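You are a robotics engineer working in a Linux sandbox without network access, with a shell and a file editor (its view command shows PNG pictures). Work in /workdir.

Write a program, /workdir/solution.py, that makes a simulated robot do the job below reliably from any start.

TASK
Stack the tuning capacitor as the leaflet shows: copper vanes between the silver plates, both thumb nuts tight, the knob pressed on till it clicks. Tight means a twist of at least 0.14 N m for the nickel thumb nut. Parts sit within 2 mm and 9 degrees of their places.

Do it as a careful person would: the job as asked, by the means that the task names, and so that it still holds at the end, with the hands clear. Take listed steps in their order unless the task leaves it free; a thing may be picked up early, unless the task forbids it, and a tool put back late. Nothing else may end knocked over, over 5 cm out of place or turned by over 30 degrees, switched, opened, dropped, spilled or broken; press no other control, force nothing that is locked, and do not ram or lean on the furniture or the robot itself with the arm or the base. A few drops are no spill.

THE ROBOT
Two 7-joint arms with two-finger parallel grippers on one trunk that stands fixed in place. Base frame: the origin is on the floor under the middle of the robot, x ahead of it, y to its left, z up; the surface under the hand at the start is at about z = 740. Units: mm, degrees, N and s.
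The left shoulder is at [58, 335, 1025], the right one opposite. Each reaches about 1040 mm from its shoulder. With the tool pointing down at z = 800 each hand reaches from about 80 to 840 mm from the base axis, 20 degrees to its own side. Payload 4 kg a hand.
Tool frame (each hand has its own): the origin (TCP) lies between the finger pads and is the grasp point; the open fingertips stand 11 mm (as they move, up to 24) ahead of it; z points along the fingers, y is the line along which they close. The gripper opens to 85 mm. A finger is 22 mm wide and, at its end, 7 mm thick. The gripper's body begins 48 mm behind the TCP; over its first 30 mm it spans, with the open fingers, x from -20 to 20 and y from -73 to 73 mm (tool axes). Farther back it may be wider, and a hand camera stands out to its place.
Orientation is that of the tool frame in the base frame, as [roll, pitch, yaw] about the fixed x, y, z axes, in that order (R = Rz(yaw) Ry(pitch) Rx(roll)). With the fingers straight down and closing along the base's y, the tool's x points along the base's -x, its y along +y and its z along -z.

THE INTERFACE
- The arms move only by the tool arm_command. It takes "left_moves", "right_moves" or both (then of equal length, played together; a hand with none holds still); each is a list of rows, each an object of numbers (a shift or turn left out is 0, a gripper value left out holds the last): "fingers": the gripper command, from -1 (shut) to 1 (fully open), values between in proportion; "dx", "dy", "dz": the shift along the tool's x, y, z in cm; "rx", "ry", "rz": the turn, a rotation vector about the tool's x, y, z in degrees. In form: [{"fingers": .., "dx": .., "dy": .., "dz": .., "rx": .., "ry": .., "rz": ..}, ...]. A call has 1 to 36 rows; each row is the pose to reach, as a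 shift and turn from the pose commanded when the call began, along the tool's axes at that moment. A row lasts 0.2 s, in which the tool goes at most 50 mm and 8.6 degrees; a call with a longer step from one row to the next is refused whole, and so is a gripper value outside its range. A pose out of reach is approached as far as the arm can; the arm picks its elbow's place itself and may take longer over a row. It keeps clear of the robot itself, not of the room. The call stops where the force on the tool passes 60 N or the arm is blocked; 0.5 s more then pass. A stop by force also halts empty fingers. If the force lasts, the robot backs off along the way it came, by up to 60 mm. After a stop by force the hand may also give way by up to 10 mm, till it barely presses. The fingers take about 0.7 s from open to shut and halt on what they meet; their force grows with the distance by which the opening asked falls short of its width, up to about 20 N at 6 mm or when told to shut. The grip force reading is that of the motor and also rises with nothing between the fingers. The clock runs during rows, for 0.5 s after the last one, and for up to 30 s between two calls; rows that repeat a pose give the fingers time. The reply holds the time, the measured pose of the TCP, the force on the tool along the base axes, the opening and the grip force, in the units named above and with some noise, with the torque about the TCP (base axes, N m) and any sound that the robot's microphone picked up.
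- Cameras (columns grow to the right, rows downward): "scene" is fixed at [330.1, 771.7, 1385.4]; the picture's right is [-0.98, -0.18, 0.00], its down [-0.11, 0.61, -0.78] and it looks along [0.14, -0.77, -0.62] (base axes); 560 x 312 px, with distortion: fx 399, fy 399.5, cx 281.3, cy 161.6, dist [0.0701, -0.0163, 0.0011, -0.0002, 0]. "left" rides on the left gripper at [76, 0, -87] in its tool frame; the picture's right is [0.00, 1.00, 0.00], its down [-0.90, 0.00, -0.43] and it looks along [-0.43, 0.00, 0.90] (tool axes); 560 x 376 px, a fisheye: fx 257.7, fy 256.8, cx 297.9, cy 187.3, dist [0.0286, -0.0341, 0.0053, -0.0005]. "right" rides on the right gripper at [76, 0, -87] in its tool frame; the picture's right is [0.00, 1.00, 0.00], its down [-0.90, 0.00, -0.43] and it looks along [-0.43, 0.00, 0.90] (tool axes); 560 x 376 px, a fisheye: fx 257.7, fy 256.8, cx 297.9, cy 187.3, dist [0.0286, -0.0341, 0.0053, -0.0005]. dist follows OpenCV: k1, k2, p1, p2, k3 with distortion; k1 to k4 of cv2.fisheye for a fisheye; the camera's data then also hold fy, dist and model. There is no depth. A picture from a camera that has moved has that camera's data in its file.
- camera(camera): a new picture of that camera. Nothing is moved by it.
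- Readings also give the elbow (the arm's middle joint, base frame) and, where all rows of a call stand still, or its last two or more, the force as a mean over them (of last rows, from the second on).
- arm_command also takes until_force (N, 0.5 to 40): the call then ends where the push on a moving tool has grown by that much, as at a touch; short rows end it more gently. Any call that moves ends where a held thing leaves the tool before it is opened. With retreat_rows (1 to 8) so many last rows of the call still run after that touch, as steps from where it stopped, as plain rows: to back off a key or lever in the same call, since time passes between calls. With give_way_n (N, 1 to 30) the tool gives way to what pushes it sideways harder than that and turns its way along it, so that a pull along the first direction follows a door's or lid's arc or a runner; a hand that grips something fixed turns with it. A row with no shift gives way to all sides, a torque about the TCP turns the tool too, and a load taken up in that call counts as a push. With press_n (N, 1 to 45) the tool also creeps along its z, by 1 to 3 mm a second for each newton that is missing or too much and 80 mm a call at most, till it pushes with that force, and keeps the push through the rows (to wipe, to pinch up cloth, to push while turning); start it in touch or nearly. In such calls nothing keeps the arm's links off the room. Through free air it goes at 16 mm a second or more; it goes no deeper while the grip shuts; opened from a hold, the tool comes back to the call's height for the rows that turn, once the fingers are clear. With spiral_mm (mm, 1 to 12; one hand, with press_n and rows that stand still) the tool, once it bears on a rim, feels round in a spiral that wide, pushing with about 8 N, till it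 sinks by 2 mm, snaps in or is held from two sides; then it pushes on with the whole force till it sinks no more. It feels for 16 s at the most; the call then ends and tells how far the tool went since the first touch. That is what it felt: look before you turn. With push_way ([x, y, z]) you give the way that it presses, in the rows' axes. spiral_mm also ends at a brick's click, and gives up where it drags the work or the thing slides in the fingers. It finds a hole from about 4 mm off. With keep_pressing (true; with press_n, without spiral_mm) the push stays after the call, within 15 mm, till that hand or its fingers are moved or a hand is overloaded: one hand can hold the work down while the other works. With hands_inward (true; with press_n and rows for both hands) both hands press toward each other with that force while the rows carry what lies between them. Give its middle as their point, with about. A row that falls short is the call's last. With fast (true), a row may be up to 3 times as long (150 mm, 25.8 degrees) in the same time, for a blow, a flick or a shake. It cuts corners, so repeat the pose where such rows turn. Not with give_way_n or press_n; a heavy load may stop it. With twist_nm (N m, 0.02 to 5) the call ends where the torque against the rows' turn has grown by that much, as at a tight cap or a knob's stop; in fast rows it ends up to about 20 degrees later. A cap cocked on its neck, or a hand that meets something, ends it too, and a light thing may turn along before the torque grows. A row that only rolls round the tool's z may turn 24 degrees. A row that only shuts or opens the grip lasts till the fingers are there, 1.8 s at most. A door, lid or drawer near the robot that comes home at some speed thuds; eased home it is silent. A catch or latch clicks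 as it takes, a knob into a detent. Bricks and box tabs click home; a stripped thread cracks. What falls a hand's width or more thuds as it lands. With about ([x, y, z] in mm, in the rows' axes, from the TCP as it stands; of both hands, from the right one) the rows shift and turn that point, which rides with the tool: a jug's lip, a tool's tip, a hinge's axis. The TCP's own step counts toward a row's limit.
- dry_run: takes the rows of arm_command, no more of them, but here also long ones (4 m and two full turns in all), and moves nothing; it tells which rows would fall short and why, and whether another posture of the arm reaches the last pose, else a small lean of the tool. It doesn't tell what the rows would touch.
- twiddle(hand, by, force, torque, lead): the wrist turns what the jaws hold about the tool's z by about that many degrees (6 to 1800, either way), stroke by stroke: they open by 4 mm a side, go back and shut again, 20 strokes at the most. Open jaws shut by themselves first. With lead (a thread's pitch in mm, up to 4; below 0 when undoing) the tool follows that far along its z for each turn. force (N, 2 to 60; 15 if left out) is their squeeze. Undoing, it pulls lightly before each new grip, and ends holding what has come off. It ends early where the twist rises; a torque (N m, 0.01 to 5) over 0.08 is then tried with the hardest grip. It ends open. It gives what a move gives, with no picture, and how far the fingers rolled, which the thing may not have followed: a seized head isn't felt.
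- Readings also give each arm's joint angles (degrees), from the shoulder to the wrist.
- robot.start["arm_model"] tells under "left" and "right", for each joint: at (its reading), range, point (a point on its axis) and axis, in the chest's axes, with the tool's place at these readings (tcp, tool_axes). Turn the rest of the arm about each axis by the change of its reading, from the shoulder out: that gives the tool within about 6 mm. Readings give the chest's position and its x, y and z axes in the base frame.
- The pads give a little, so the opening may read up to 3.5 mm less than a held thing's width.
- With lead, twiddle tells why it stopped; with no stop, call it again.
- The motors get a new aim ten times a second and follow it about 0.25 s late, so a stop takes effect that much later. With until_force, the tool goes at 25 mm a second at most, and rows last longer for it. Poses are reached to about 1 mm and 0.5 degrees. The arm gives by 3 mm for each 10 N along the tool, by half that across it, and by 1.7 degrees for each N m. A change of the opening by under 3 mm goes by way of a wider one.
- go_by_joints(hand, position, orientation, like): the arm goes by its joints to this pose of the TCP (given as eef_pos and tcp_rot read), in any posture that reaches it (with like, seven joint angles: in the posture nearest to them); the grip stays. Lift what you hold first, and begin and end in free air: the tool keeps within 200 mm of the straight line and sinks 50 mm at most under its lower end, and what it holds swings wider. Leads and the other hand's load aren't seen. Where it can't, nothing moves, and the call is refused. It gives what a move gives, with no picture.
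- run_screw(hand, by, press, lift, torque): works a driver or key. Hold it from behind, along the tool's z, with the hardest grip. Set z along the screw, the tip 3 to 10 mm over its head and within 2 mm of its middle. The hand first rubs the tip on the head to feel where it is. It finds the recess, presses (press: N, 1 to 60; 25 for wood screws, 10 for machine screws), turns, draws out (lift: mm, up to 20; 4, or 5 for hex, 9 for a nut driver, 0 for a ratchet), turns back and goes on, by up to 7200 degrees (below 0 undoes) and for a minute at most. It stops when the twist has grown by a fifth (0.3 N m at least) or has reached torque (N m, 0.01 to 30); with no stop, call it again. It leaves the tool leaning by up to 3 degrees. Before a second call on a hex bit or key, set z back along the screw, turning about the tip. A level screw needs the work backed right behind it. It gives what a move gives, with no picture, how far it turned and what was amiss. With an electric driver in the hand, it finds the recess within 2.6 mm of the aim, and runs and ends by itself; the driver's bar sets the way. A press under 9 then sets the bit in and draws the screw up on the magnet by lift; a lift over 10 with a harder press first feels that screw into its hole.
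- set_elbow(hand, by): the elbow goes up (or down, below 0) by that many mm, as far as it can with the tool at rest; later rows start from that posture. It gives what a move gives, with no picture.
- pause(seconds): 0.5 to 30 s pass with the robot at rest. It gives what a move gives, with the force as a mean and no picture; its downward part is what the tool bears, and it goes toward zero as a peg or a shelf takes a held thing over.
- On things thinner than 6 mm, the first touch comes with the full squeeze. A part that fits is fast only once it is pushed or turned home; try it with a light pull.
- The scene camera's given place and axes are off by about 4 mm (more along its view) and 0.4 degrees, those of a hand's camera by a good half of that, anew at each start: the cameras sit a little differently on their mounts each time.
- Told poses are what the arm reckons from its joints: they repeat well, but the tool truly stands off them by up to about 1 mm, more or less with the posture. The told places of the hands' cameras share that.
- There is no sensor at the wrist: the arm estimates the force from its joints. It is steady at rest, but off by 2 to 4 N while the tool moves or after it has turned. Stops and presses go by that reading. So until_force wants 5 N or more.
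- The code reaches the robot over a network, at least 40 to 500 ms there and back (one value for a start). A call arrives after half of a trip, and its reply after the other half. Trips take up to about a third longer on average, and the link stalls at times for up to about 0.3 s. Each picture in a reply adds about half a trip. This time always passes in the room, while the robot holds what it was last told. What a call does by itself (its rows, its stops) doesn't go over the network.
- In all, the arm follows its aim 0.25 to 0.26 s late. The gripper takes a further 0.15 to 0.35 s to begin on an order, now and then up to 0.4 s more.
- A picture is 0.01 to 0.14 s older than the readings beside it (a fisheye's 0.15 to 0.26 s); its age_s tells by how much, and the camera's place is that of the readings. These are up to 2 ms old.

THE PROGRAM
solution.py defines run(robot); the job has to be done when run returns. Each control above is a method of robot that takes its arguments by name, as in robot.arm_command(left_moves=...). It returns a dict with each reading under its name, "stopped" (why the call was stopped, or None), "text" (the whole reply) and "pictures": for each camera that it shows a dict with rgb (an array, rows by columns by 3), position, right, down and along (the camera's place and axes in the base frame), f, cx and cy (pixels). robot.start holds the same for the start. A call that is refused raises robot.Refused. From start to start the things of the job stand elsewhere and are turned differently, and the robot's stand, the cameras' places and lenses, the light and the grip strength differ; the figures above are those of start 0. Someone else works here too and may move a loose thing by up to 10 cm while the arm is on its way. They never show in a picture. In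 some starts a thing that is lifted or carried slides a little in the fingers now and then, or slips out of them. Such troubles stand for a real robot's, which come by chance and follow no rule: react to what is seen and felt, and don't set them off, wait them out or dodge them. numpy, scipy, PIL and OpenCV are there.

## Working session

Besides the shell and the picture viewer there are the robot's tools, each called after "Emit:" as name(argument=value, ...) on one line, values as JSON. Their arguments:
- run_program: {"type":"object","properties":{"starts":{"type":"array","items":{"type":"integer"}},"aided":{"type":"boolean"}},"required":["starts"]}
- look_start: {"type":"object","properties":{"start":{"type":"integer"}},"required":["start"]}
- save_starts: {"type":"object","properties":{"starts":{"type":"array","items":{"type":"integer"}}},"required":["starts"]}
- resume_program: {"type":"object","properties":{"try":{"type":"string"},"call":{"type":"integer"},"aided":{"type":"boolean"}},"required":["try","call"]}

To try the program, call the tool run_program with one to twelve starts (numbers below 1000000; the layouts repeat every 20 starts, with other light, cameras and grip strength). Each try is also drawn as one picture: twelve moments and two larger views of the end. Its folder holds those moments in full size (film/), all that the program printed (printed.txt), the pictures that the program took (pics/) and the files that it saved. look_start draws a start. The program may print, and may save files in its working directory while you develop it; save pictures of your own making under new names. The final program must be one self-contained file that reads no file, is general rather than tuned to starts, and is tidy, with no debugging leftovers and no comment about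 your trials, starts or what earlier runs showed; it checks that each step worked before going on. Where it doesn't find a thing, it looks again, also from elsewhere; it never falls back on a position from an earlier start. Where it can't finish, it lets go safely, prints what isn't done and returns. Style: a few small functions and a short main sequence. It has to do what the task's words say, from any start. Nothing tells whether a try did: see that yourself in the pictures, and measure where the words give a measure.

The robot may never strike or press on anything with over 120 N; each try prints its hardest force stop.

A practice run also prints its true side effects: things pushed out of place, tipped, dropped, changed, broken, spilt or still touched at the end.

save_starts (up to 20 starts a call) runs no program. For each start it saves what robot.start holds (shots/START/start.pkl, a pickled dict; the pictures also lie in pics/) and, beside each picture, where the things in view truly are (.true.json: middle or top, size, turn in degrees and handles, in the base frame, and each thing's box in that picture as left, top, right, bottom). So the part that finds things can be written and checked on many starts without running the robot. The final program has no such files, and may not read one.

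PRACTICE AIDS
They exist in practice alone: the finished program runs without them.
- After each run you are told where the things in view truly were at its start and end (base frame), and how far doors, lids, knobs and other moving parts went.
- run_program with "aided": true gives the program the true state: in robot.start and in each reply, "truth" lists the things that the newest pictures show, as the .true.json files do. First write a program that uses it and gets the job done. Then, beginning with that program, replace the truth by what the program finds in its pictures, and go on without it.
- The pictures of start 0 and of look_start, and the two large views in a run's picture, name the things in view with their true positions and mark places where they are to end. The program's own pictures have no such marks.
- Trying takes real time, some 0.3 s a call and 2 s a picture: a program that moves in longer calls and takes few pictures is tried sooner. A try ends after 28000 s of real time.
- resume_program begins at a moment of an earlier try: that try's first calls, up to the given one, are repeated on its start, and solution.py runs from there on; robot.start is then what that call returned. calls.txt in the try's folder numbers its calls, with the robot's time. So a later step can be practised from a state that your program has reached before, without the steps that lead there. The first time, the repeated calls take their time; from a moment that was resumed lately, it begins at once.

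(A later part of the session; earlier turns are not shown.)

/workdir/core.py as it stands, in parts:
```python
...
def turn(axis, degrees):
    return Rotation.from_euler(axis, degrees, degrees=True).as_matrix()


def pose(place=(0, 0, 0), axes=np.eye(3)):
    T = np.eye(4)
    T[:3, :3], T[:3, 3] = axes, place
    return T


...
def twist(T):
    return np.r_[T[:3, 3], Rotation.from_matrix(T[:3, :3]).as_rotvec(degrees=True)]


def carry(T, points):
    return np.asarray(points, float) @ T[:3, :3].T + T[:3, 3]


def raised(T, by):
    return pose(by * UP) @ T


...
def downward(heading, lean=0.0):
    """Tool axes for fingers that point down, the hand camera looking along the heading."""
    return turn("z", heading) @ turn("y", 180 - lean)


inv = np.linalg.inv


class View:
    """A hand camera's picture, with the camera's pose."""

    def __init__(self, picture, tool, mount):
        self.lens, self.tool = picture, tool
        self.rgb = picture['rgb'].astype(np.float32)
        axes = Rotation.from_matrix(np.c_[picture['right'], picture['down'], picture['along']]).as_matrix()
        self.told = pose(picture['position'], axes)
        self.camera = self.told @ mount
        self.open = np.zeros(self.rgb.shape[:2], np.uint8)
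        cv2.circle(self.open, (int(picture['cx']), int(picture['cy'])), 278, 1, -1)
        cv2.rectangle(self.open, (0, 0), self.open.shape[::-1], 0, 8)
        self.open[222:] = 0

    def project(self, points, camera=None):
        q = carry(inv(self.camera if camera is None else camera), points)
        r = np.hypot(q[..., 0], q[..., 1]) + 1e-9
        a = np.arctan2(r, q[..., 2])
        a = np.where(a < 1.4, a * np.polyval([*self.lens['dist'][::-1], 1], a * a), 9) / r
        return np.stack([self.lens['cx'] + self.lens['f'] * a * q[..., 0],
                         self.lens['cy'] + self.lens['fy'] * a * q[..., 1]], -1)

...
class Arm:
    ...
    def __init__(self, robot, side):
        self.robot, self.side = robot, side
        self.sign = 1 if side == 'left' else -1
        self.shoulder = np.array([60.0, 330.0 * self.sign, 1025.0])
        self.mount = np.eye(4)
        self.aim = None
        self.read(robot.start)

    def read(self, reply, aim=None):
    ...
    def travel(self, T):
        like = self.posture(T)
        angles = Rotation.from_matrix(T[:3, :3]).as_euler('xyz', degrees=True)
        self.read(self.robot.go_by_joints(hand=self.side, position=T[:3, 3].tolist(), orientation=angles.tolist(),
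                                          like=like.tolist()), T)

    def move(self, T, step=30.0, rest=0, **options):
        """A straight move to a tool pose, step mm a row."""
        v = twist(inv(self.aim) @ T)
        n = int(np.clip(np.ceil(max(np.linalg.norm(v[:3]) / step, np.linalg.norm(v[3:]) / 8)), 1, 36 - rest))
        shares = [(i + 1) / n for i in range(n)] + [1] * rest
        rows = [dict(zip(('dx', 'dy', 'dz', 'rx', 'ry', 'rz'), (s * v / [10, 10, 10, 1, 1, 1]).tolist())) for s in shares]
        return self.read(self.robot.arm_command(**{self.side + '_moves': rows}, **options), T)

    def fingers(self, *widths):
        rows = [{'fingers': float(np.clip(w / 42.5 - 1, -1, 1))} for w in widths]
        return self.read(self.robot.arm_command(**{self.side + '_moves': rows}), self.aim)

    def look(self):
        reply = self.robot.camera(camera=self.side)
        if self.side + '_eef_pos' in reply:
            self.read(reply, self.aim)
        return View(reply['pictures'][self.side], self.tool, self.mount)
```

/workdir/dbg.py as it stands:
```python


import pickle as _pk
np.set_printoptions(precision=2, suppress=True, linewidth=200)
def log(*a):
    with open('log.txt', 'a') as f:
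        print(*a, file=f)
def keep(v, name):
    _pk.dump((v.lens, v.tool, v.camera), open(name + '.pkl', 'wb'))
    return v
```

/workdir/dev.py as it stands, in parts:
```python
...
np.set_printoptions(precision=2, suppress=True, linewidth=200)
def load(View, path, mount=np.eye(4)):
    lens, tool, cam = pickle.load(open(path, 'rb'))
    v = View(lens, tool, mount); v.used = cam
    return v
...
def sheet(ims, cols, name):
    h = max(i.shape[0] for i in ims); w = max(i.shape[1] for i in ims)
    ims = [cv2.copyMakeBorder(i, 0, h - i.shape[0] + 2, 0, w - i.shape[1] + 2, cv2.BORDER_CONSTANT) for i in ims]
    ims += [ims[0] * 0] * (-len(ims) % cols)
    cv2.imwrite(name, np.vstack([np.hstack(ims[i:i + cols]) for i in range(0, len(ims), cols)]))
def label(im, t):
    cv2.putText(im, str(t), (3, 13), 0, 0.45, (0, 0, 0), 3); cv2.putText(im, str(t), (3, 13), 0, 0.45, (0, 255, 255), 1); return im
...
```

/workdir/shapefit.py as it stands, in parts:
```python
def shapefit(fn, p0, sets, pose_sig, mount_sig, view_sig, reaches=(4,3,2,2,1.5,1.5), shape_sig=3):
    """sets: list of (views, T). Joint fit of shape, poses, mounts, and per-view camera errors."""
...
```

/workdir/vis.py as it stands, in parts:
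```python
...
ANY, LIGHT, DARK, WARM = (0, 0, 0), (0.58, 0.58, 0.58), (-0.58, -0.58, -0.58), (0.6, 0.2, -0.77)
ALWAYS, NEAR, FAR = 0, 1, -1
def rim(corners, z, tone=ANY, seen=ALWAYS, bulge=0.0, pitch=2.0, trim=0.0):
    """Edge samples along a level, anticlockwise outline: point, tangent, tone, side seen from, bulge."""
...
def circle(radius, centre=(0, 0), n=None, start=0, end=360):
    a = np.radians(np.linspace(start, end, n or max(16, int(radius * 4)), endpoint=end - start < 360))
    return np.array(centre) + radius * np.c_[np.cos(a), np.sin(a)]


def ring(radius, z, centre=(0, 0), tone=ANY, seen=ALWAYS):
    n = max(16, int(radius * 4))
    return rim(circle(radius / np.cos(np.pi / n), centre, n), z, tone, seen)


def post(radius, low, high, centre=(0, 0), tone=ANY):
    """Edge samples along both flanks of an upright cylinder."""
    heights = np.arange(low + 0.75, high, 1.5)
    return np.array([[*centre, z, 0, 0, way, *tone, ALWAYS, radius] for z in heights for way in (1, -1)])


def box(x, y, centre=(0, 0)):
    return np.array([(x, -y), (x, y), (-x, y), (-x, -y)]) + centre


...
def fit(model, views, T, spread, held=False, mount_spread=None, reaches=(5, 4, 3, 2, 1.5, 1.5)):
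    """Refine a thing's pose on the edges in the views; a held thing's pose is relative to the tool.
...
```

View /workdir/v/p1.png

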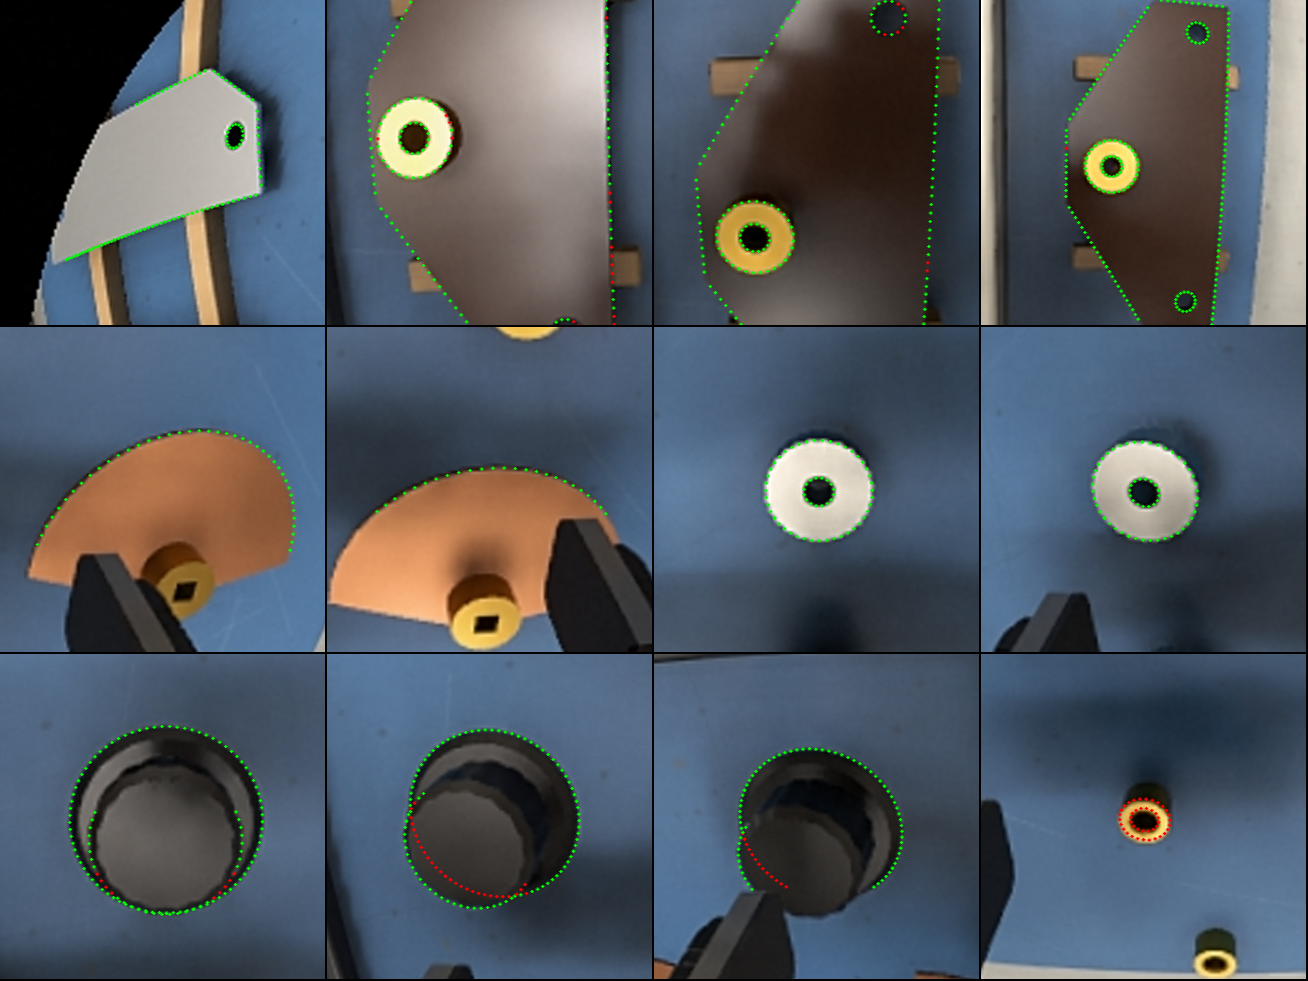

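```bash
cd /workdir
python3 - <<'EOF'
s=open('/workdir/core.py').read()
s=s.replace('''inv = np.linalg.inv
''','''def fingertips(width):
    """How far the fingertips stand ahead of the TCP at an opening."""
    return np.sqrt(57.5 ** 2 - (width / 2 - 5.5) ** 2) - 33.3


def finger_blocks(width):
    """The fingers as blocks in the tool frame: half size along x, span along y, span along z."""
    y, z = width / 2, fingertips(width)
    return [(11, (y, y + 7), (z - 38, z)), (10, (y + 6, y + 13), (z - 38, z - 6)),
            (14, (y, y + 27), (z - 48, z - 37)), (20, (y, y + 42), (z - 70, z - 48))]


inv = np.linalg.inv
''')
s=s.replace("def __init__(self, picture, tool, mount):","def __init__(self, picture, tool, width, mount):")
s=s.replace('''        self.open[222:] = 0
''','''        self.open[325:] = 0
        for half, ys, zs in finger_blocks(width):
            for side in (1, -1):
                corners = [(x, side * y, z) for x in (-half, 0, half) for y in ys for z in np.linspace(*zs, 3)]
                hull = cv2.convexHull(self.project(carry(tool, corners)).round().astype(np.int32))
                cv2.fillConvexPoly(self.open, hull, 0)
                cv2.polylines(self.open, [hull], True, 0, 3)
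''')
s=s.replace("self.lens, self.tool = picture, tool","self.lens, self.tool, self.width = picture, tool, width")
s=s.replace("self.tool, self.mount)","self.tool, self.width, self.mount)")
open('/workdir/core.py','w').write(s)
s=open('/workdir/dbg.py').read()
s=s.replace("(v.lens, v.tool, v.camera)","(v.lens, v.tool, v.camera, v.width)")
open('/workdir/dbg.py','w').write(s)
s=open('/workdir/dev.py').read()
s=s.replace("mount=np.eye(4)):","mount=None):").replace('''    lens, tool, cam = pickle.load(open(path, 'rb'))
    v = View(lens, tool, mount); v.used = cam''','''    lens, tool, cam, *w = pickle.load(open(path, 'rb'))
    v = View(lens, tool, w[0] if w else 85, np.eye(4))
    v = View(lens, tool, v.width, np.linalg.inv(v.told) @ cam if mount is None else mount); v.used = cam''')
open('/workdir/dev.py','w').write(s)
EOF
cat > parts.py <<'EOF'


# ---------------------------------------------------------------- the kit (mm; x runs from the shaft to the rods)

MAT, TABLE = 751.0, 740.0
RODS, SHAFT, ROD_TOP, SHAFT_TOP = [(15, 45), (15, -45)], (-13, 0), 101.2, 103.7


def mirrored(half):
    return np.array([(x, -y) for x, y in half[::-1]] + half, float)


BASE = np.vstack([rim(box(45.3, 64.3), 18.3, LIGHT, FAR, bulge=3.6, trim=3),
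                  rim(box(48.7, 67.6), 15.5, LIGHT, NEAR, trim=4)])
TIPS = np.vstack([ring(2, ROD_TOP, c) for c in RODS] + [ring(2, SHAFT_TOP, SHAFT)]
                 + [post(3, 88, 99, c) for c in (*RODS, SHAFT)])
COLLARS = np.vstack([part for c, r, z in ((RODS[0], 6.9, 33.2), (RODS[1], 6.9, 33.2), (SHAFT, 9.4, 39.2))
                     for part in (ring(r, z, c, WARM, FAR), ring(r, 22, c, WARM, NEAR), post(r, 23, 32, c, WARM))])
PLATE_SHAPE = mirrored([(20.1, 36.1), (6.2, 53.1), (-16, 53.1)])
VANE_SHAPE = np.vstack([circle(42.1, n=25, start=-90, end=90), [(-9.1, 8), (-9.1, -8)]])
TOP_SHAPE = mirrored([(10.1, 54.9), (-13.8, 54.9), (-40.8, 13)])
EDGES = {
    'plate': np.vstack([rim(PLATE_SHAPE, 1.5, trim=1), ring(3.1, 1.5, (0, 45)), ring(3.1, 1.5, (0, -45))]),
    'spacer': np.vstack([ring(6.6, 10), ring(3.7, 10, tone=DARK), ring(6.5, 0, seen=NEAR), post(6.5, 1, 9)]),
    'vane': np.vstack([rim(VANE_SHAPE, 1.5, pitch=2.5), ring(9.5, 11.7), rim(box(3.1, 3.1), 11.7, DARK, pitch=1, trim=0.7)]),
    'top plate': np.vstack([rim(TOP_SHAPE, 6, seen=FAR, trim=1), rim(TOP_SHAPE, 0, seen=NEAR, trim=1),
                            ring(3.4, 6, (0, 45)), ring(3.4, 6, (0, -45)),
                            ring(8.1, 13, (-28, 0), WARM), ring(3.2, 13, (-28, 0), DARK)]),
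    'nut': np.vstack([ring(10.9, 14), ring(3.05, 14, tone=DARK)]),
    'knob': np.vstack([ring(21, 1.5, tone=DARK), ring(14.6, 19.5, tone=DARK, seen=FAR)]),
}
EOF
cat > exp.py <<'EOF'


N = [0]
def snap(arm, tag):
    N[0] += 1
    return keep(arm.look(), f'{N[0]:03d}_{tag}')
def st(arm, tag):
    r = arm.reply
    log(f"   {tag} t={r['t']}", arm.tool[:3, 3], 'w', arm.width, r[arm.side + '_finger_force'], 'F', arm.force, r['stopped'], [l for l in r['text'].split('\n') if not l.startswith(('left', 'right', 'chest', 't:'))])
GRIP = {'plate': (2, -4.5, 36), 'spacer': (0, 2, 13), 'vane': (0, 3.5, 19), 'top plate': (-15.4, 1, 51), 'nut': (0, 4, 22), 'knob': (0, 8, 29)}
def grip(kind, heading, y=0):
    x, z, w = GRIP[kind]
    return pose([x, y, z + fingertips(w)], downward(heading))
def behind(T, by=76): return T @ pose([-by, 0, 0])
def at_height(T, z): return raised(T, z - T[2, 3])
def settle(arm, T):
    for i in range(4):
        arm.move(T, rest=1)
        e = twist(inv(T) @ arm.tool)
        if np.hypot(*e[:2]) < 0.45: break
        arm.move(raised(T, 1.5))
    log('   settle', i, e)
def pick(arm, kind, guess, G, travel=True, open_by=12):
    w = GRIP[kind][2]
    sp = [5, 5, 1, 0, 0, 4 if kind in ('plate', 'vane', 'top plate') else 0]
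    T = guess @ G
    if travel:
        arm.move(at_height(arm.aim, 905)); arm.travel(at_height(behind(T, 60), 905)); arm.fingers(w + open_by)
        arm.move(raised(behind(T, 60), 45), rest=2); a = snap(arm, kind + '_a')
        P, sh = fit(EDGES[kind], [a], guess, sp, reaches=(8, 6, 4, 3, 2, 1.5)); log(kind, 'a', twist(P), sh)
        vs = [a]
    else: P = guess; vs = []
    arm.move(raised(P @ G, 25), rest=2); b = snap(arm, kind + '_b')
    P, sh = fit(EDGES[kind], vs + [b], P, sp); log(kind, 'ab', twist(P), sh)
    arm.move(raised(P @ G, 8)); arm.move(P @ G, step=2, until_force=8); st(arm, 'down')
    arm.fingers(0); st(arm, 'shut')
    H0 = inv(arm.tool) @ P
    c = snap(arm, kind + '_c')
    H1, sh = fit(EDGES[kind], [c], H0, [2, 2, 0.1, 0, 0, sp[5]], held=True); log('  held', twist(inv(H0) @ H1), sh, H1[:3, 3])
    return H1
def insert(arm, kind, F, seat, H, low=None, release=True):
    arm.move(raised(arm.aim, 10), step=5)
    arm.move(at_height(arm.aim, 905))
    top = SHAFT_TOP if kind in ('vane', 'knob', 'top plate') else ROD_TOP
    def tool(z): return F @ pose([*seat[:2], z], turn('z', seat[3])) @ inv(H)
    arm.travel(at_height(behind(tool(top + 15)), 905))
    arm.move(behind(tool(top + 15)), rest=2); a = snap(arm, kind + '_ia')
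    arm.move(tool(top + 15), rest=2); b = snap(arm, kind + '_ib')
    F2, sh = fit(np.vstack([BASE, TIPS]), [a, b], F, [3, 3, 1, 0, 0, 2], reaches=(3, 2, 1.5, 1.5)); log(kind, 'frame', twist(F2), sh); F = F2
    r = kind in ('plate', 'vane', 'top plate')
    H2, sh = fit(EDGES[kind], [a, b], H, [2, 2, 0.2, 2 * r, 2 * r, 3 * r], held=True, reaches=(3, 2, 1.5, 1.5)); log('  held', twist(inv(H) @ H2), sh); H = H2
    settle(arm, tool(top + 2.5)); st(arm, 'above')
    arm.move(tool(top - 8), step=0.8, until_force=6); st(arm, 'entered')
    snap(arm, kind + '_in')
    if arm.reply['stopped']: raise SystemExit
    if not release: return F, H
    arm.move(tool(max(seat[2] + 1, low or 0)), step=3, until_force=8); st(arm, 'low')
    arm.fingers(GRIP[kind][2] + 8); st(arm, 'open')
    arm.move(at_height(arm.aim, 890), rest=2); st(arm, 'up'); v = snap(arm, kind + '_done')
    S = F @ pose(seat[:3], turn('z', seat[3]))
    S2, sh = fit(EDGES[kind], [v], S, [.5, .5, 3, 0, 0, 1 * r]); log('  seated', twist(inv(S) @ S2), sh)
    return F, H
def calib(L, F):
    vs = []
    for h in [30, 105, 180, -105]:
        L.travel(pose([*F[:2, 3], 900], downward(h))); L.move(L.aim, rest=1); vs.append(snap(L, 'cal'))
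    L.move(behind(L.aim, 70), rest=2); vs.append(snap(L, 'cal'))
    F, sh = fit(np.vstack([BASE, TIPS, COLLARS]), vs, F, [5, 5, .05, 0, 0, 3], mount_spread=[3, 3, 3, .3, .3, .3], reaches=(6, 5, 4, 3, 3, 2, 1.5, 1.5))
    L.mount = inv(vs[0].told) @ vs[0].camera
    log('calib', twist(F), sh, twist(L.mount))
    return F
def plate(L, F, x, k):
    P = pose([x - 2, 280, 760])
    H = pick(L, 'plate', P, grip('plate', -90, -7))
    L.move(raised(L.aim, 1.5)); L.move(pose([0, 15, 0]) @ L.aim, step=5); L.move(raised(L.aim, -1.2)); L.fingers(46); P = L.tool @ H
    L.move(raised(L.aim, 20))
    H = pick(L, 'plate', P, grip('plate', -90, -23), travel=False)
    return insert(L, 'plate', F, (15, 0, 33 + 11.5 * k, 0), H, low=52)[0]
def run(robot):
    L, R = Arm(robot, 'left'), Arm(robot, 'right')
    R.travel(pose([380, -380, 1000], downward(90)))
    F = calib(L, pose([456, 85, MAT]))
    L.move(pose([360, 40, 900], downward(-105))); L.fingers(13); L.move(at_height(L.aim, 780)); L.move(at_height(L.aim, 765), step=0.6, until_force=5); st(L, 'touch'); L.move(at_height(L.aim, 800))
    F = plate(L, F, 535, 0)
    for p, c in (((512, 202), RODS[0]), ((342, 106), RODS[1])):
        H = pick(L, 'spacer', pose([*p, MAT]), grip('spacer', -90))
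        F, _ = insert(L, 'spacer', F, (*c, 34.5, 0), H)
    H = pick(L, 'vane', pose([486, -120, MAT]), grip('vane', 180))
    F, _ = insert(L, 'vane', F, (*SHAFT, 39, 0), H)
    F = plate(L, F, 465, 1)
EOF
cat core.py vis.py parts.py dbg.py exp.py > solution.py; python3 -c "import solution"
```

```text
(no output)
```

Emit:
run_program(starts=[0])

```text
start 0: the program ran to its end; ended at 284 s after 183 calls; force stops 0; side effects: none; picture: runs/006_start0/film.png
truly, at the start (base frame, mm): capacitor frame middle [456.0, 85.0, 802.0], turned -90.0 degrees; fixed plate middle [325.0, 280.0, 761.0], turned -90.0 degrees; brass spacer middle [512.0, 202.0, 756.0], turned -178.0 degrees; brass spacer middle [287.0, 88.0, 756.0], turned 138.0 degrees; copper moving vane middle [326.0, -120.0, 757.0], turned -90.0 degrees; fixed plate middle [395.0, 280.0, 761.0], turned -90.0 degrees; brass spacer middle [259.0, 43.0, 745.0], turned 17.0 degrees; brass spacer middle [276.0, -106.0, 756.0], turned -81.0 degrees; copper moving vane middle [414.0, -120.0, 757.0], turned -90.0 degrees; fixed plate middle [465.0, 280.0, 761.0], turned -90.0 degrees; brass spacer middle [242.0, 296.0, 745.0], turned -60.0 degrees; brass spacer middle [342.0, 106.0, 756.0], turned 83.0 degrees; copper moving vane middle [502.0, -120.0, 757.0], turned -90.0 degrees; fixed plate middle [535.0, 280.0, 761.0], turned -90.0 degrees; brass spacer middle [276.0, 218.0, 756.0], turned 110.0 degrees; brass spacer middle [339.0, 199.0, 756.0], turned 153.0 degrees
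truly, at the end (base frame, mm): capacitor frame middle [456.0, 85.0, 802.0], turned -90.0 degrees; fixed plate middle [325.0, 280.0, 761.0], turned -90.0 degrees; brass spacer middle [287.0, 88.0, 756.0], turned 138.0 degrees; copper moving vane middle [326.0, -120.0, 757.0], turned -90.0 degrees; fixed plate middle [395.0, 280.0, 761.0], turned -90.0 degrees; brass spacer middle [259.0, 43.0, 745.0], turned 17.0 degrees; brass spacer middle [276.0, -106.0, 756.0], turned -81.0 degrees; copper moving vane middle [414.0, -120.0, 757.0], turned -90.0 degrees; fixed plate middle [473.0, 85.0, 795.0], turned -90.0 degrees; brass spacer middle [242.0, 296.0, 745.0], turned -60.0 degrees; copper moving vane middle [459.0, 85.0, 794.0], turned -90.0 degrees; fixed plate middle [473.0, 85.0, 784.0], turned -90.0 degrees; brass spacer middle [276.0, 218.0, 756.0], turned 110.0 degrees; brass spacer middle [339.0, 199.0, 756.0], turned 153.0 degrees; top plate middle [553.0, 85.0, 764.0], turned -90.0 degrees; nickel thumb nut middle [307.0, -27.0, 757.0], turned -90.0 degrees
```

```bash
cd /workdir; cat runs/006_start0/log.txt
```

```text
calib [456.23  85.14 751.     0.     0.     0.05] 0.8382649133833207 [ 0.08 -2.76  1.84 -0.09  0.27 -0.28]
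   touch t=46.6 [359.7  40.  775.2] w 13.2 0.0 F [0.  1.3 1.4] stopped in row 11 (left hand): the force on the tool changed by as much as was asked; the commanded pose now lies on the row's line, as far along as the tool got ["stopped in row 11 (left hand): the force on the tool changed by as much as was asked; the commanded pose now lies on the row's line, as far along as the tool got"]
plate a [533.09 280.23 761.48   0.     0.     0.05] 1.0
plate ab [533.08 280.33 761.47   0.     0.     0.04] 0.9868852459016394
   down t=60.5 [534.8 272.8 779.9] w 48.0 0.1 F [ 0.  -1.  -0.2] None []
   shut t=62.4 [534.8 272.8 780. ] w 36.1 20.2 F [ 0.  -0.9 -0.1] None []
  held [-0.01  0.02 -0.01 -0.    0.   -0.22] 0.992 [ 7.51 -1.78 18.55]
plate ab [533.2  295.89 761.3    0.    -0.    -0.12] 0.9874213836477987
   down t=73.5 [534.7 272.7 779.5] w 46.4 0.1 F [ 0.3 -0.7  0.1] None []
   shut t=75.6 [535.  272.9 779.4] w 36.1 19.7 F [-0.2 -1.1  0.4] None []
  held [ 0.05 -0.14  0.01 -0.    0.    0.02] 0.9921875 [22.81 -1.79 18.12]
plate frame [456.27  84.83 750.8    0.     0.     0.03] 0.6494720992681854
  held [ 0.12  0.28 -0.03  0.36  0.42  0.07] 0.8447097204384019
   settle 0 [ 0.37 -0.    0.27 -0.18 -0.04  0.06]
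   above t=87.2 [472.8  62.2 872.5] w 36.1 20.1 F [1.3 0.  0.2] None []
   entered t=90.8 [473.   62.4 862.4] w 36.1 19.4 F [-0.1  0.4 -0.1] None []
   low t=94.9 [472.8  61.7 820.8] w 36.1 19.1 F [-0.1 -0.9  1.1] None []
   open t=96.7 [472.8  61.7 821. ] w 44.0 0.0 F [-0.3 -0.6  0.8] None []
   up t=98.5 [472.9  62.3 890.1] w 44.0 0.1 F [-1.8 -1.3 -0.8] None []
  seated [-0.19  0.48  0.32  0.    0.    0.13] 0.924374823800173
spacer a [512.09 202.05 750.96   0.     0.     0.  ] 0.9038461538461539
spacer ab [512.18 202.05 752.18   0.     0.     0.  ] 0.8421155591296334
   down t=110.4 [512.7 201.8 778.7] w 24.9 0.1 F [0.8 0.8 1. ] None []
   shut t=112.0 [512.6 201.9 778.8] w 12.8 19.8 F [1.1 0.1 1.2] None []
  held [ 0.78  0.2  -0.    0.    0.   -0.  ] 0.8083693353753341 [ 0.34  0.37 26.62]
spacer frame [456.12  84.78 750.68   0.     0.     0.03] 0.8925502196348855
  held [-0.21 -0.49  0.01  0.    0.   -0.  ] 0.863013698630137
   settle 1 [ 0.17  0.06 -0.21 -0.    0.1   0.03]
   above t=125.0 [471.  130.1 881.2] w 12.8 19.9 F [ 0.8  1.2 -0.1] None []
   entered t=128.6 [471.2 130.  870.6] w 12.8 19.9 F [ 0.5 -0.2 -0.2] None []
   low t=133.9 [471.1 129.7 812.6] w 12.8 19.7 F [-1.4  0.8  2.5] None []
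   open t=135.6 [471.1 129.7 813. ] w 20.9 0.1 F [-1.6  0.4  2.5] None []
   up t=137.4 [471.2 129.8 890.7] w 20.9 0.2 F [-0.7  0.7  1.4] None []
  seated [ 0.23  0.01 -0.57  0.    0.   -0.  ] 0.8125487476740128
spacer a [342.17 105.97 750.74   0.     0.     0.  ] 0.7450980392156863
spacer ab [342.18 105.79 751.53   0.     0.     0.  ] 0.7758620689655172
   down t=149.3 [342.  105.8 777.9] w 24.9 0.1 F [ 0.5  1.4 -0.5] None []
   shut t=150.8 [342.1 105.8 777.9] w 12.8 19.5 F [ 0.6  1.7 -0.8] None []
  held [ 0.32 -0.23  0.   -0.   -0.   -0.  ] 0.882689239802184 [-0.23  0.31 26.37]
spacer frame [456.22  85.07 750.81   0.     0.    -0.01] 0.9807692307692307
  held [-0.23  0.29 -0.01 -0.   -0.   -0.  ] 0.8986796399858262
   settle 3 [-0.32 -0.34  0.09 -0.    0.   -0.01]
   above t=170.0 [470.8  39.7 882.1] w 12.8 20.0 F [-0.4  1.7 -1.1] None []
   entered t=173.8 [471.4  40.  870. ] w 12.8 20.0 F [0.6 0.5 1.1] None []
   low t=179.1 [470.6  40.3 811.9] w 12.8 19.3 F [-1.   0.6 -0.8] None []
   open t=180.6 [470.7  40.3 812.3] w 20.9 0.1 F [-1.2  0.8 -0.5] None []
   up t=182.4 [471.6  39.7 890.1] w 20.9 0.1 F [-0.6 -1.6 -1.6] None []
  seated [-0.06  0.06 -1.08  0.    0.    0.  ] 0.8548365275065104
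vane a [ 485.93 -120.04  752.43    0.      0.      0.22] 0.9115007939792814
vane ab [ 486.06 -119.95  752.04    0.      0.      0.07] 0.9073457633473789
   down t=197.6 [ 486.4 -120.   779.5] w 30.8 0.1 F [-1.  -0.1 -0.5] None []
   shut t=199.2 [ 486.3 -119.9  779.2] w 18.7 20.1 F [-1.   0.5 -0.5] None []
  held [-0.01  0.16  0.02 -0.    0.    0.08] 0.9439252336448598 [-0.3  -0.06 27.14]
vane frame [456.3   84.99 750.87   0.     0.     0.07] 0.8026667394481524
  held [ 0.28 -0.12 -0.02  0.05  0.68 -0.13] 0.8320200685790633
   settle 0 [ 0.25 -0.29 -0.16  0.15 -0.18  0.05]
   above t=211.2 [443.2  85.3 884.4] w 18.7 19.6 F [-1.4 -1.   0.3] None []
   entered t=214.8 [442.9  85.  874. ] w 18.7 19.8 F [-0.6 -0.9 -0.8] None []
   low t=219.9 [442.8  85.1 817.9] w 18.7 19.9 F [ 0.8  0.9 -2.2] None []
   open t=221.4 [442.7  85.1 817.8] w 26.8 0.0 F [ 0.5  1.8 -1.7] None []
   up t=223.2 [442.7  85.3 890. ] w 26.8 0.2 F [0.7 3.1 0.4] None []
  seated [-0.22  0.13 -0.04  0.    0.    0.02] 0.6917923831485566
plate a [463.08 280.02 761.16   0.     0.     0.07] 1.0
plate ab [463.1  280.15 761.3    0.     0.     0.05] 0.9868852459016394
   down t=238.2 [464.5 272.8 779.7] w 48.8 0.0 F [0.7 0.2 0. ] None []
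   shut t=240.1 [464.6 272.8 779.7] w 36.1 19.7 F [0.8 0.3 0.4] None []
  held [-0.24  0.02  0.02  0.   -0.    0.04] 1.0 [ 7.38 -1.8  18.38]
plate ab [463.29 295.82 761.17  -0.    -0.     0.04] 0.9937106918238994
   down t=251.0 [465.2 272.8 779.1] w 46.4 0.1 F [-0.5  2.4  1. ] None []
   shut t=253.1 [465.3 272.8 779.2] w 36.1 19.8 F [-0.1  2.3  0.9] None []
  held [-0.04 -0.04  0.04  0.    0.   -0.13] 0.9841269841269841 [22.98 -2.12 17.99]
plate frame [455.91  85.09 751.     0.     0.     0.12] 0.6734598320332157
  held [-0.04  0.17  0.01  0.47  0.45  0.21] 0.8239057195468211
   settle 3 [ 0.38 -0.46  0.39 -0.05  0.07 -0.01]
   above t=272.4 [472.6  62.3 874. ] w 36.1 20.4 F [-0.2  1.1 -1.2] None []
   entered t=276.2 [472.8  61.9 862.5] w 36.1 19.3 F [-1.   0.2  1.1] None []
   low t=280.3 [473.4  61.7 821.5] w 36.1 20.2 F [ 0.5  1.1 -0.1] None []
   open t=282.0 [473.3  61.7 821.4] w 44.0 0.1 F [0.7 0.6 0.3] None []
   up t=283.8 [472.7  62.5 890.3] w 44.0 0.2 F [ 2.6  0.6 -0.4] None []
  seated [ 0.32 -0.13  0.61  0.    0.    0.06] 0.9010982403465289
```

```bash
cd /workdir; ls; tail -3 runs/006_start0/calls.txt
cat > t4.py <<'EOF'
exec(open('core.py').read()+open('vis.py').read()+open('parts.py').read()); from dev import *
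import glob
fs=sorted(glob.glob('runs/006_start0/*.pkl'))
pick=[f for f in fs if f.endswith(('_ib.pkl','_done.pkl'))]
sheet([label(bgr(load(View,f).rgb)[:340,70:530],f.split('/')[-1]) for f in pick[:8]],4,'v/p1.png')
EOF
python3 t4.py
```

```text
base0.py
cams.pkl
core.py
dbg.py
dev.py
exp.py
kin0.py
lib0.py
parts.py
pics
runs
shapefit.py
shots
solution.py
start0
t1.py
t2.py
t3.py
v
vis.py
181 282.0 s arm_command
182 283.8 s arm_command
183 284.1 s camera
```

View /workdir/v/p1.png

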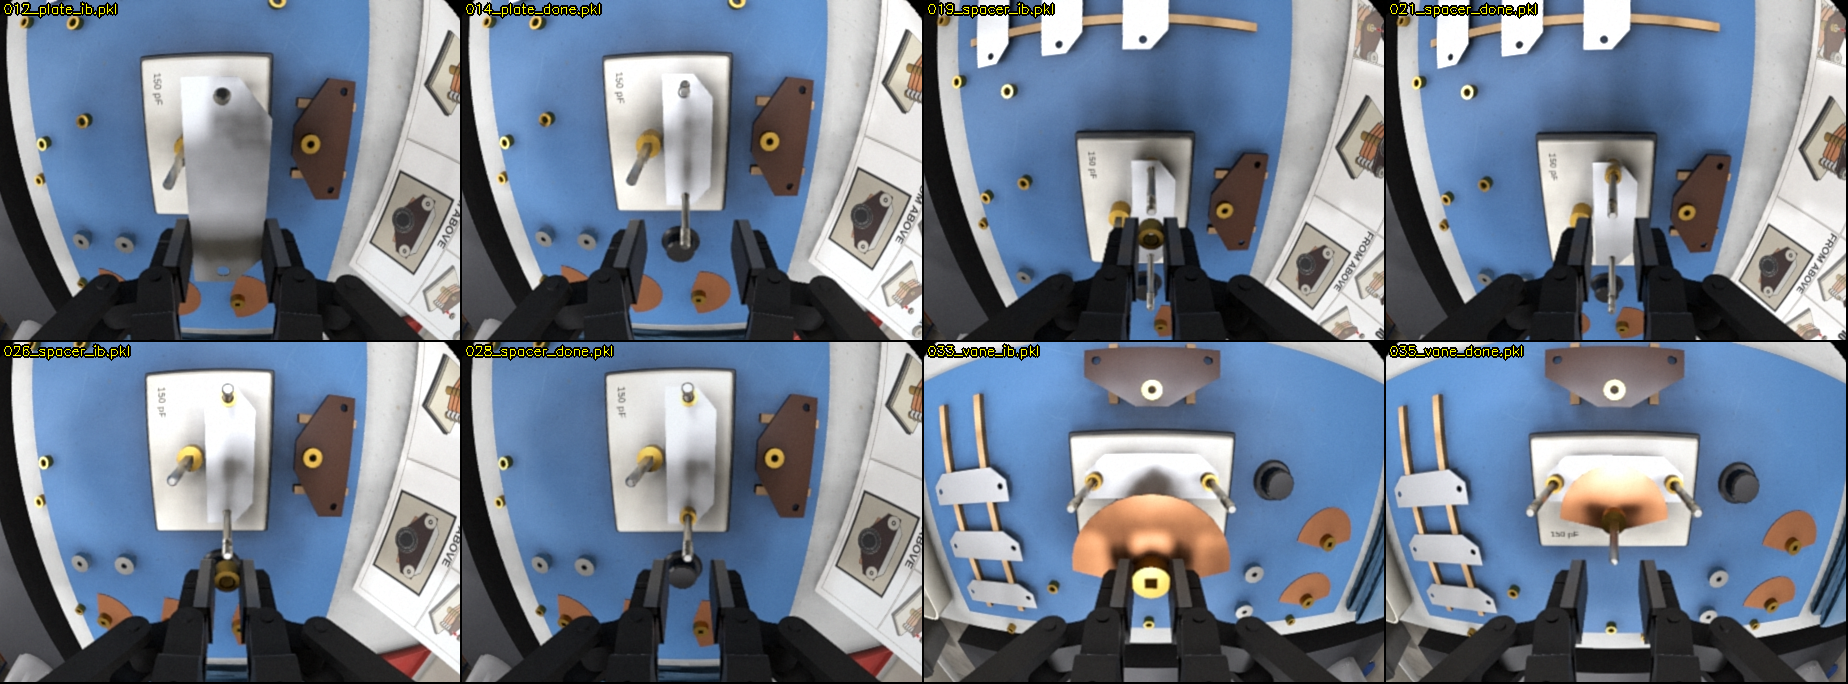

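```bash
cd /workdir && ls && cat core.py
```

```text
base0.py
cams.pkl
core.py
dbg.py
dev.py
exp.py
kin0.py
lib0.py
parts.py
pics
runs
shapefit.py
shots
solution.py
start0
t1.py
t2.py
t3.py
t4.py
v
vis.py
import numpy as np
import cv2
from scipy.spatial.transform import Rotation

UP = np.array([0.0, 0.0, 1.0])


def turn(axis, degrees):
    return Rotation.from_euler(axis, degrees, degrees=True).as_matrix()


def pose(place=(0, 0, 0), axes=np.eye(3)):
    T = np.eye(4)
    T[:3, :3], T[:3, 3] = axes, place
    return T


def nudge(v):
    """The pose of a shift (mm) and a rotation vector (degrees)."""
    return pose(v[:3], Rotation.from_rotvec(v[3:6], degrees=True).as_matrix())


def twist(T):
    return np.r_[T[:3, 3], Rotation.from_matrix(T[:3, :3]).as_rotvec(degrees=True)]


def carry(T, points):
    return np.asarray(points, float) @ T[:3, :3].T + T[:3, 3]


def raised(T, by):
    return pose(by * UP) @ T


def yaw_of(T):
    return np.degrees(np.arctan2(T[1, 0], T[0, 0]))


def wrap(angle):
    return (angle + 180) % 360 - 180


def downward(heading, lean=0.0):
    """Tool axes for fingers that point down, the hand camera looking along the heading."""
    return turn("z", heading) @ turn("y", 180 - lean)


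def fingertips(width):
    """How far the fingertips stand ahead of the TCP at an opening."""
    return np.sqrt(57.5 ** 2 - (width / 2 - 5.5) ** 2) - 33.3


def finger_blocks(width):
    """The fingers as blocks in the tool frame: half size along x, span along y, span along z."""
    y, z = width / 2, fingertips(width)
    return [(11, (y, y + 7), (z - 38, z)), (10, (y + 6, y + 13), (z - 38, z - 6)),
            (14, (y, y + 27), (z - 48, z - 37)), (20, (y, y + 42), (z - 70, z - 48))]


inv = np.linalg.inv


class View:
    """A hand camera's picture, with the camera's pose."""

    def __init__(self, picture, tool, width, mount):
        self.lens, self.tool, self.width = picture, tool, width
        self.rgb = picture['rgb'].astype(np.float32)
        axes = Rotation.from_matrix(np.c_[picture['right'], picture['down'], picture['along']]).as_matrix()
        self.told = pose(picture['position'], axes)
        self.camera = self.told @ mount
        self.open = np.zeros(self.rgb.shape[:2], np.uint8)
        cv2.circle(self.open, (int(picture['cx']), int(picture['cy'])), 278, 1, -1)
        cv2.rectangle(self.open, (0, 0), self.open.shape[::-1], 0, 8)
        self.open[325:] = 0
        for half, ys, zs in finger_blocks(width):
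            for side in (1, -1):
                corners = [(x, side * y, z) for x in (-half, 0, half) for y in ys for z in np.linspace(*zs, 3)]
                hull = cv2.convexHull(self.project(carry(tool, corners)).round().astype(np.int32))
                cv2.fillConvexPoly(self.open, hull, 0)
                cv2.polylines(self.open, [hull], True, 0, 3)

    def project(self, points, camera=None):
        q = carry(inv(self.camera if camera is None else camera), points)
        r = np.hypot(q[..., 0], q[..., 1]) + 1e-9
        a = np.arctan2(r, q[..., 2])
        a = np.where(a < 1.4, a * np.polyval([*self.lens['dist'][::-1], 1], a * a), 9) / r
        return np.stack([self.lens['cx'] + self.lens['f'] * a * q[..., 0],
                         self.lens['cy'] + self.lens['fy'] * a * q[..., 1]], -1)

    def clear(self, pixels):
        """Which pixels show the room, not the picture's border or the gripper."""
        u, v = np.clip(np.nan_to_num(pixels), 0, np.array(self.open.shape[::-1]) - 1).astype(int).T
        return self.open[v, u].T > 0

    def sample(self, pixels, image=None):
        return cv2.remap(self.rgb if image is None else image, pixels.astype(np.float32), None, cv2.INTER_CUBIC)


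class Arm:
    UPPER, FORE, HAND = 420.8, 314.3, 309.6

    def __init__(self, robot, side):
        self.robot, self.side = robot, side
        self.sign = 1 if side == 'left' else -1
        self.shoulder = np.array([60.0, 330.0 * self.sign, 1025.0])
        self.mount = np.eye(4)
        self.aim = None
        self.read(robot.start)

    def read(self, reply, aim=None):
        self.reply = reply
        self.tool = pose(reply[self.side + '_eef_pos'], turn('xyz', reply[self.side + '_tcp_rot']))
        self.width = reply[self.side + '_width']
        self.force = np.array(reply[self.side + '_ft_force'])
        self.joints = np.array(reply[self.side + '_joint angles'])
        kept = aim is not None and not reply['stopped'] and np.abs(twist(inv(aim) @ self.tool)).max() < 2
        self.aim = aim if kept else self.tool
        return reply

    def posture(self, T):
        """Elbow-up joint angles for a tool pose, or None where it is out of easy reach."""
        w = T[:3, 3] - self.HAND * T[:3, 2] - self.shoulder
        span = np.linalg.norm(w)
        if not 262 < span < 728:
            return None
        azimuth = np.degrees(np.arctan2(w[1], w[0]))
        elbow = np.degrees(np.arccos((span ** 2 - self.UPPER ** 2 - self.FORE ** 2) / (2 * self.UPPER * self.FORE)))
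        upper = np.degrees(np.arccos(w[2] / span) - np.arcsin(self.FORE * np.sin(np.radians(elbow)) / span))
        forearm = turn('z', azimuth) @ turn('y', upper + elbow)
        a, b, c = Rotation.from_matrix(forearm.T @ T[:3, :3] @ turn('z', 180)).as_euler('ZYZ', degrees=True)
        q = np.array([-azimuth * self.sign, upper, 0, elbow, a * self.sign, b, c * self.sign])
        return q if abs(a) < 80 and 12 < b < 112 and abs(c) < 168 else None

    def travel(self, T):
        like = self.posture(T)
        angles = Rotation.from_matrix(T[:3, :3]).as_euler('xyz', degrees=True)
        self.read(self.robot.go_by_joints(hand=self.side, position=T[:3, 3].tolist(), orientation=angles.tolist(),
                                          like=like.tolist()), T)

    def move(self, T, step=30.0, rest=0, **options):
        """A straight move to a tool pose, step mm a row."""
        v = twist(inv(self.aim) @ T)
        n = int(np.clip(np.ceil(max(np.linalg.norm(v[:3]) / step, np.linalg.norm(v[3:]) / 8)), 1, 36 - rest))
        shares = [(i + 1) / n for i in range(n)] + [1] * rest
        rows = [dict(zip(('dx', 'dy', 'dz', 'rx', 'ry', 'rz'), (s * v / [10, 10, 10, 1, 1, 1]).tolist())) for s in shares]
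        return self.read(self.robot.arm_command(**{self.side + '_moves': rows}, **options), T)

    def fingers(self, *widths):
        rows = [{'fingers': float(np.clip(w / 42.5 - 1, -1, 1))} for w in widths]
        return self.read(self.robot.arm_command(**{self.side + '_moves': rows}), self.aim)

    def look(self):
        reply = self.robot.camera(camera=self.side)
        if self.side + '_eef_pos' in reply:
            self.read(reply, self.aim)
        return View(reply['pictures'][self.side], self.tool, self.width, self.mount)
```

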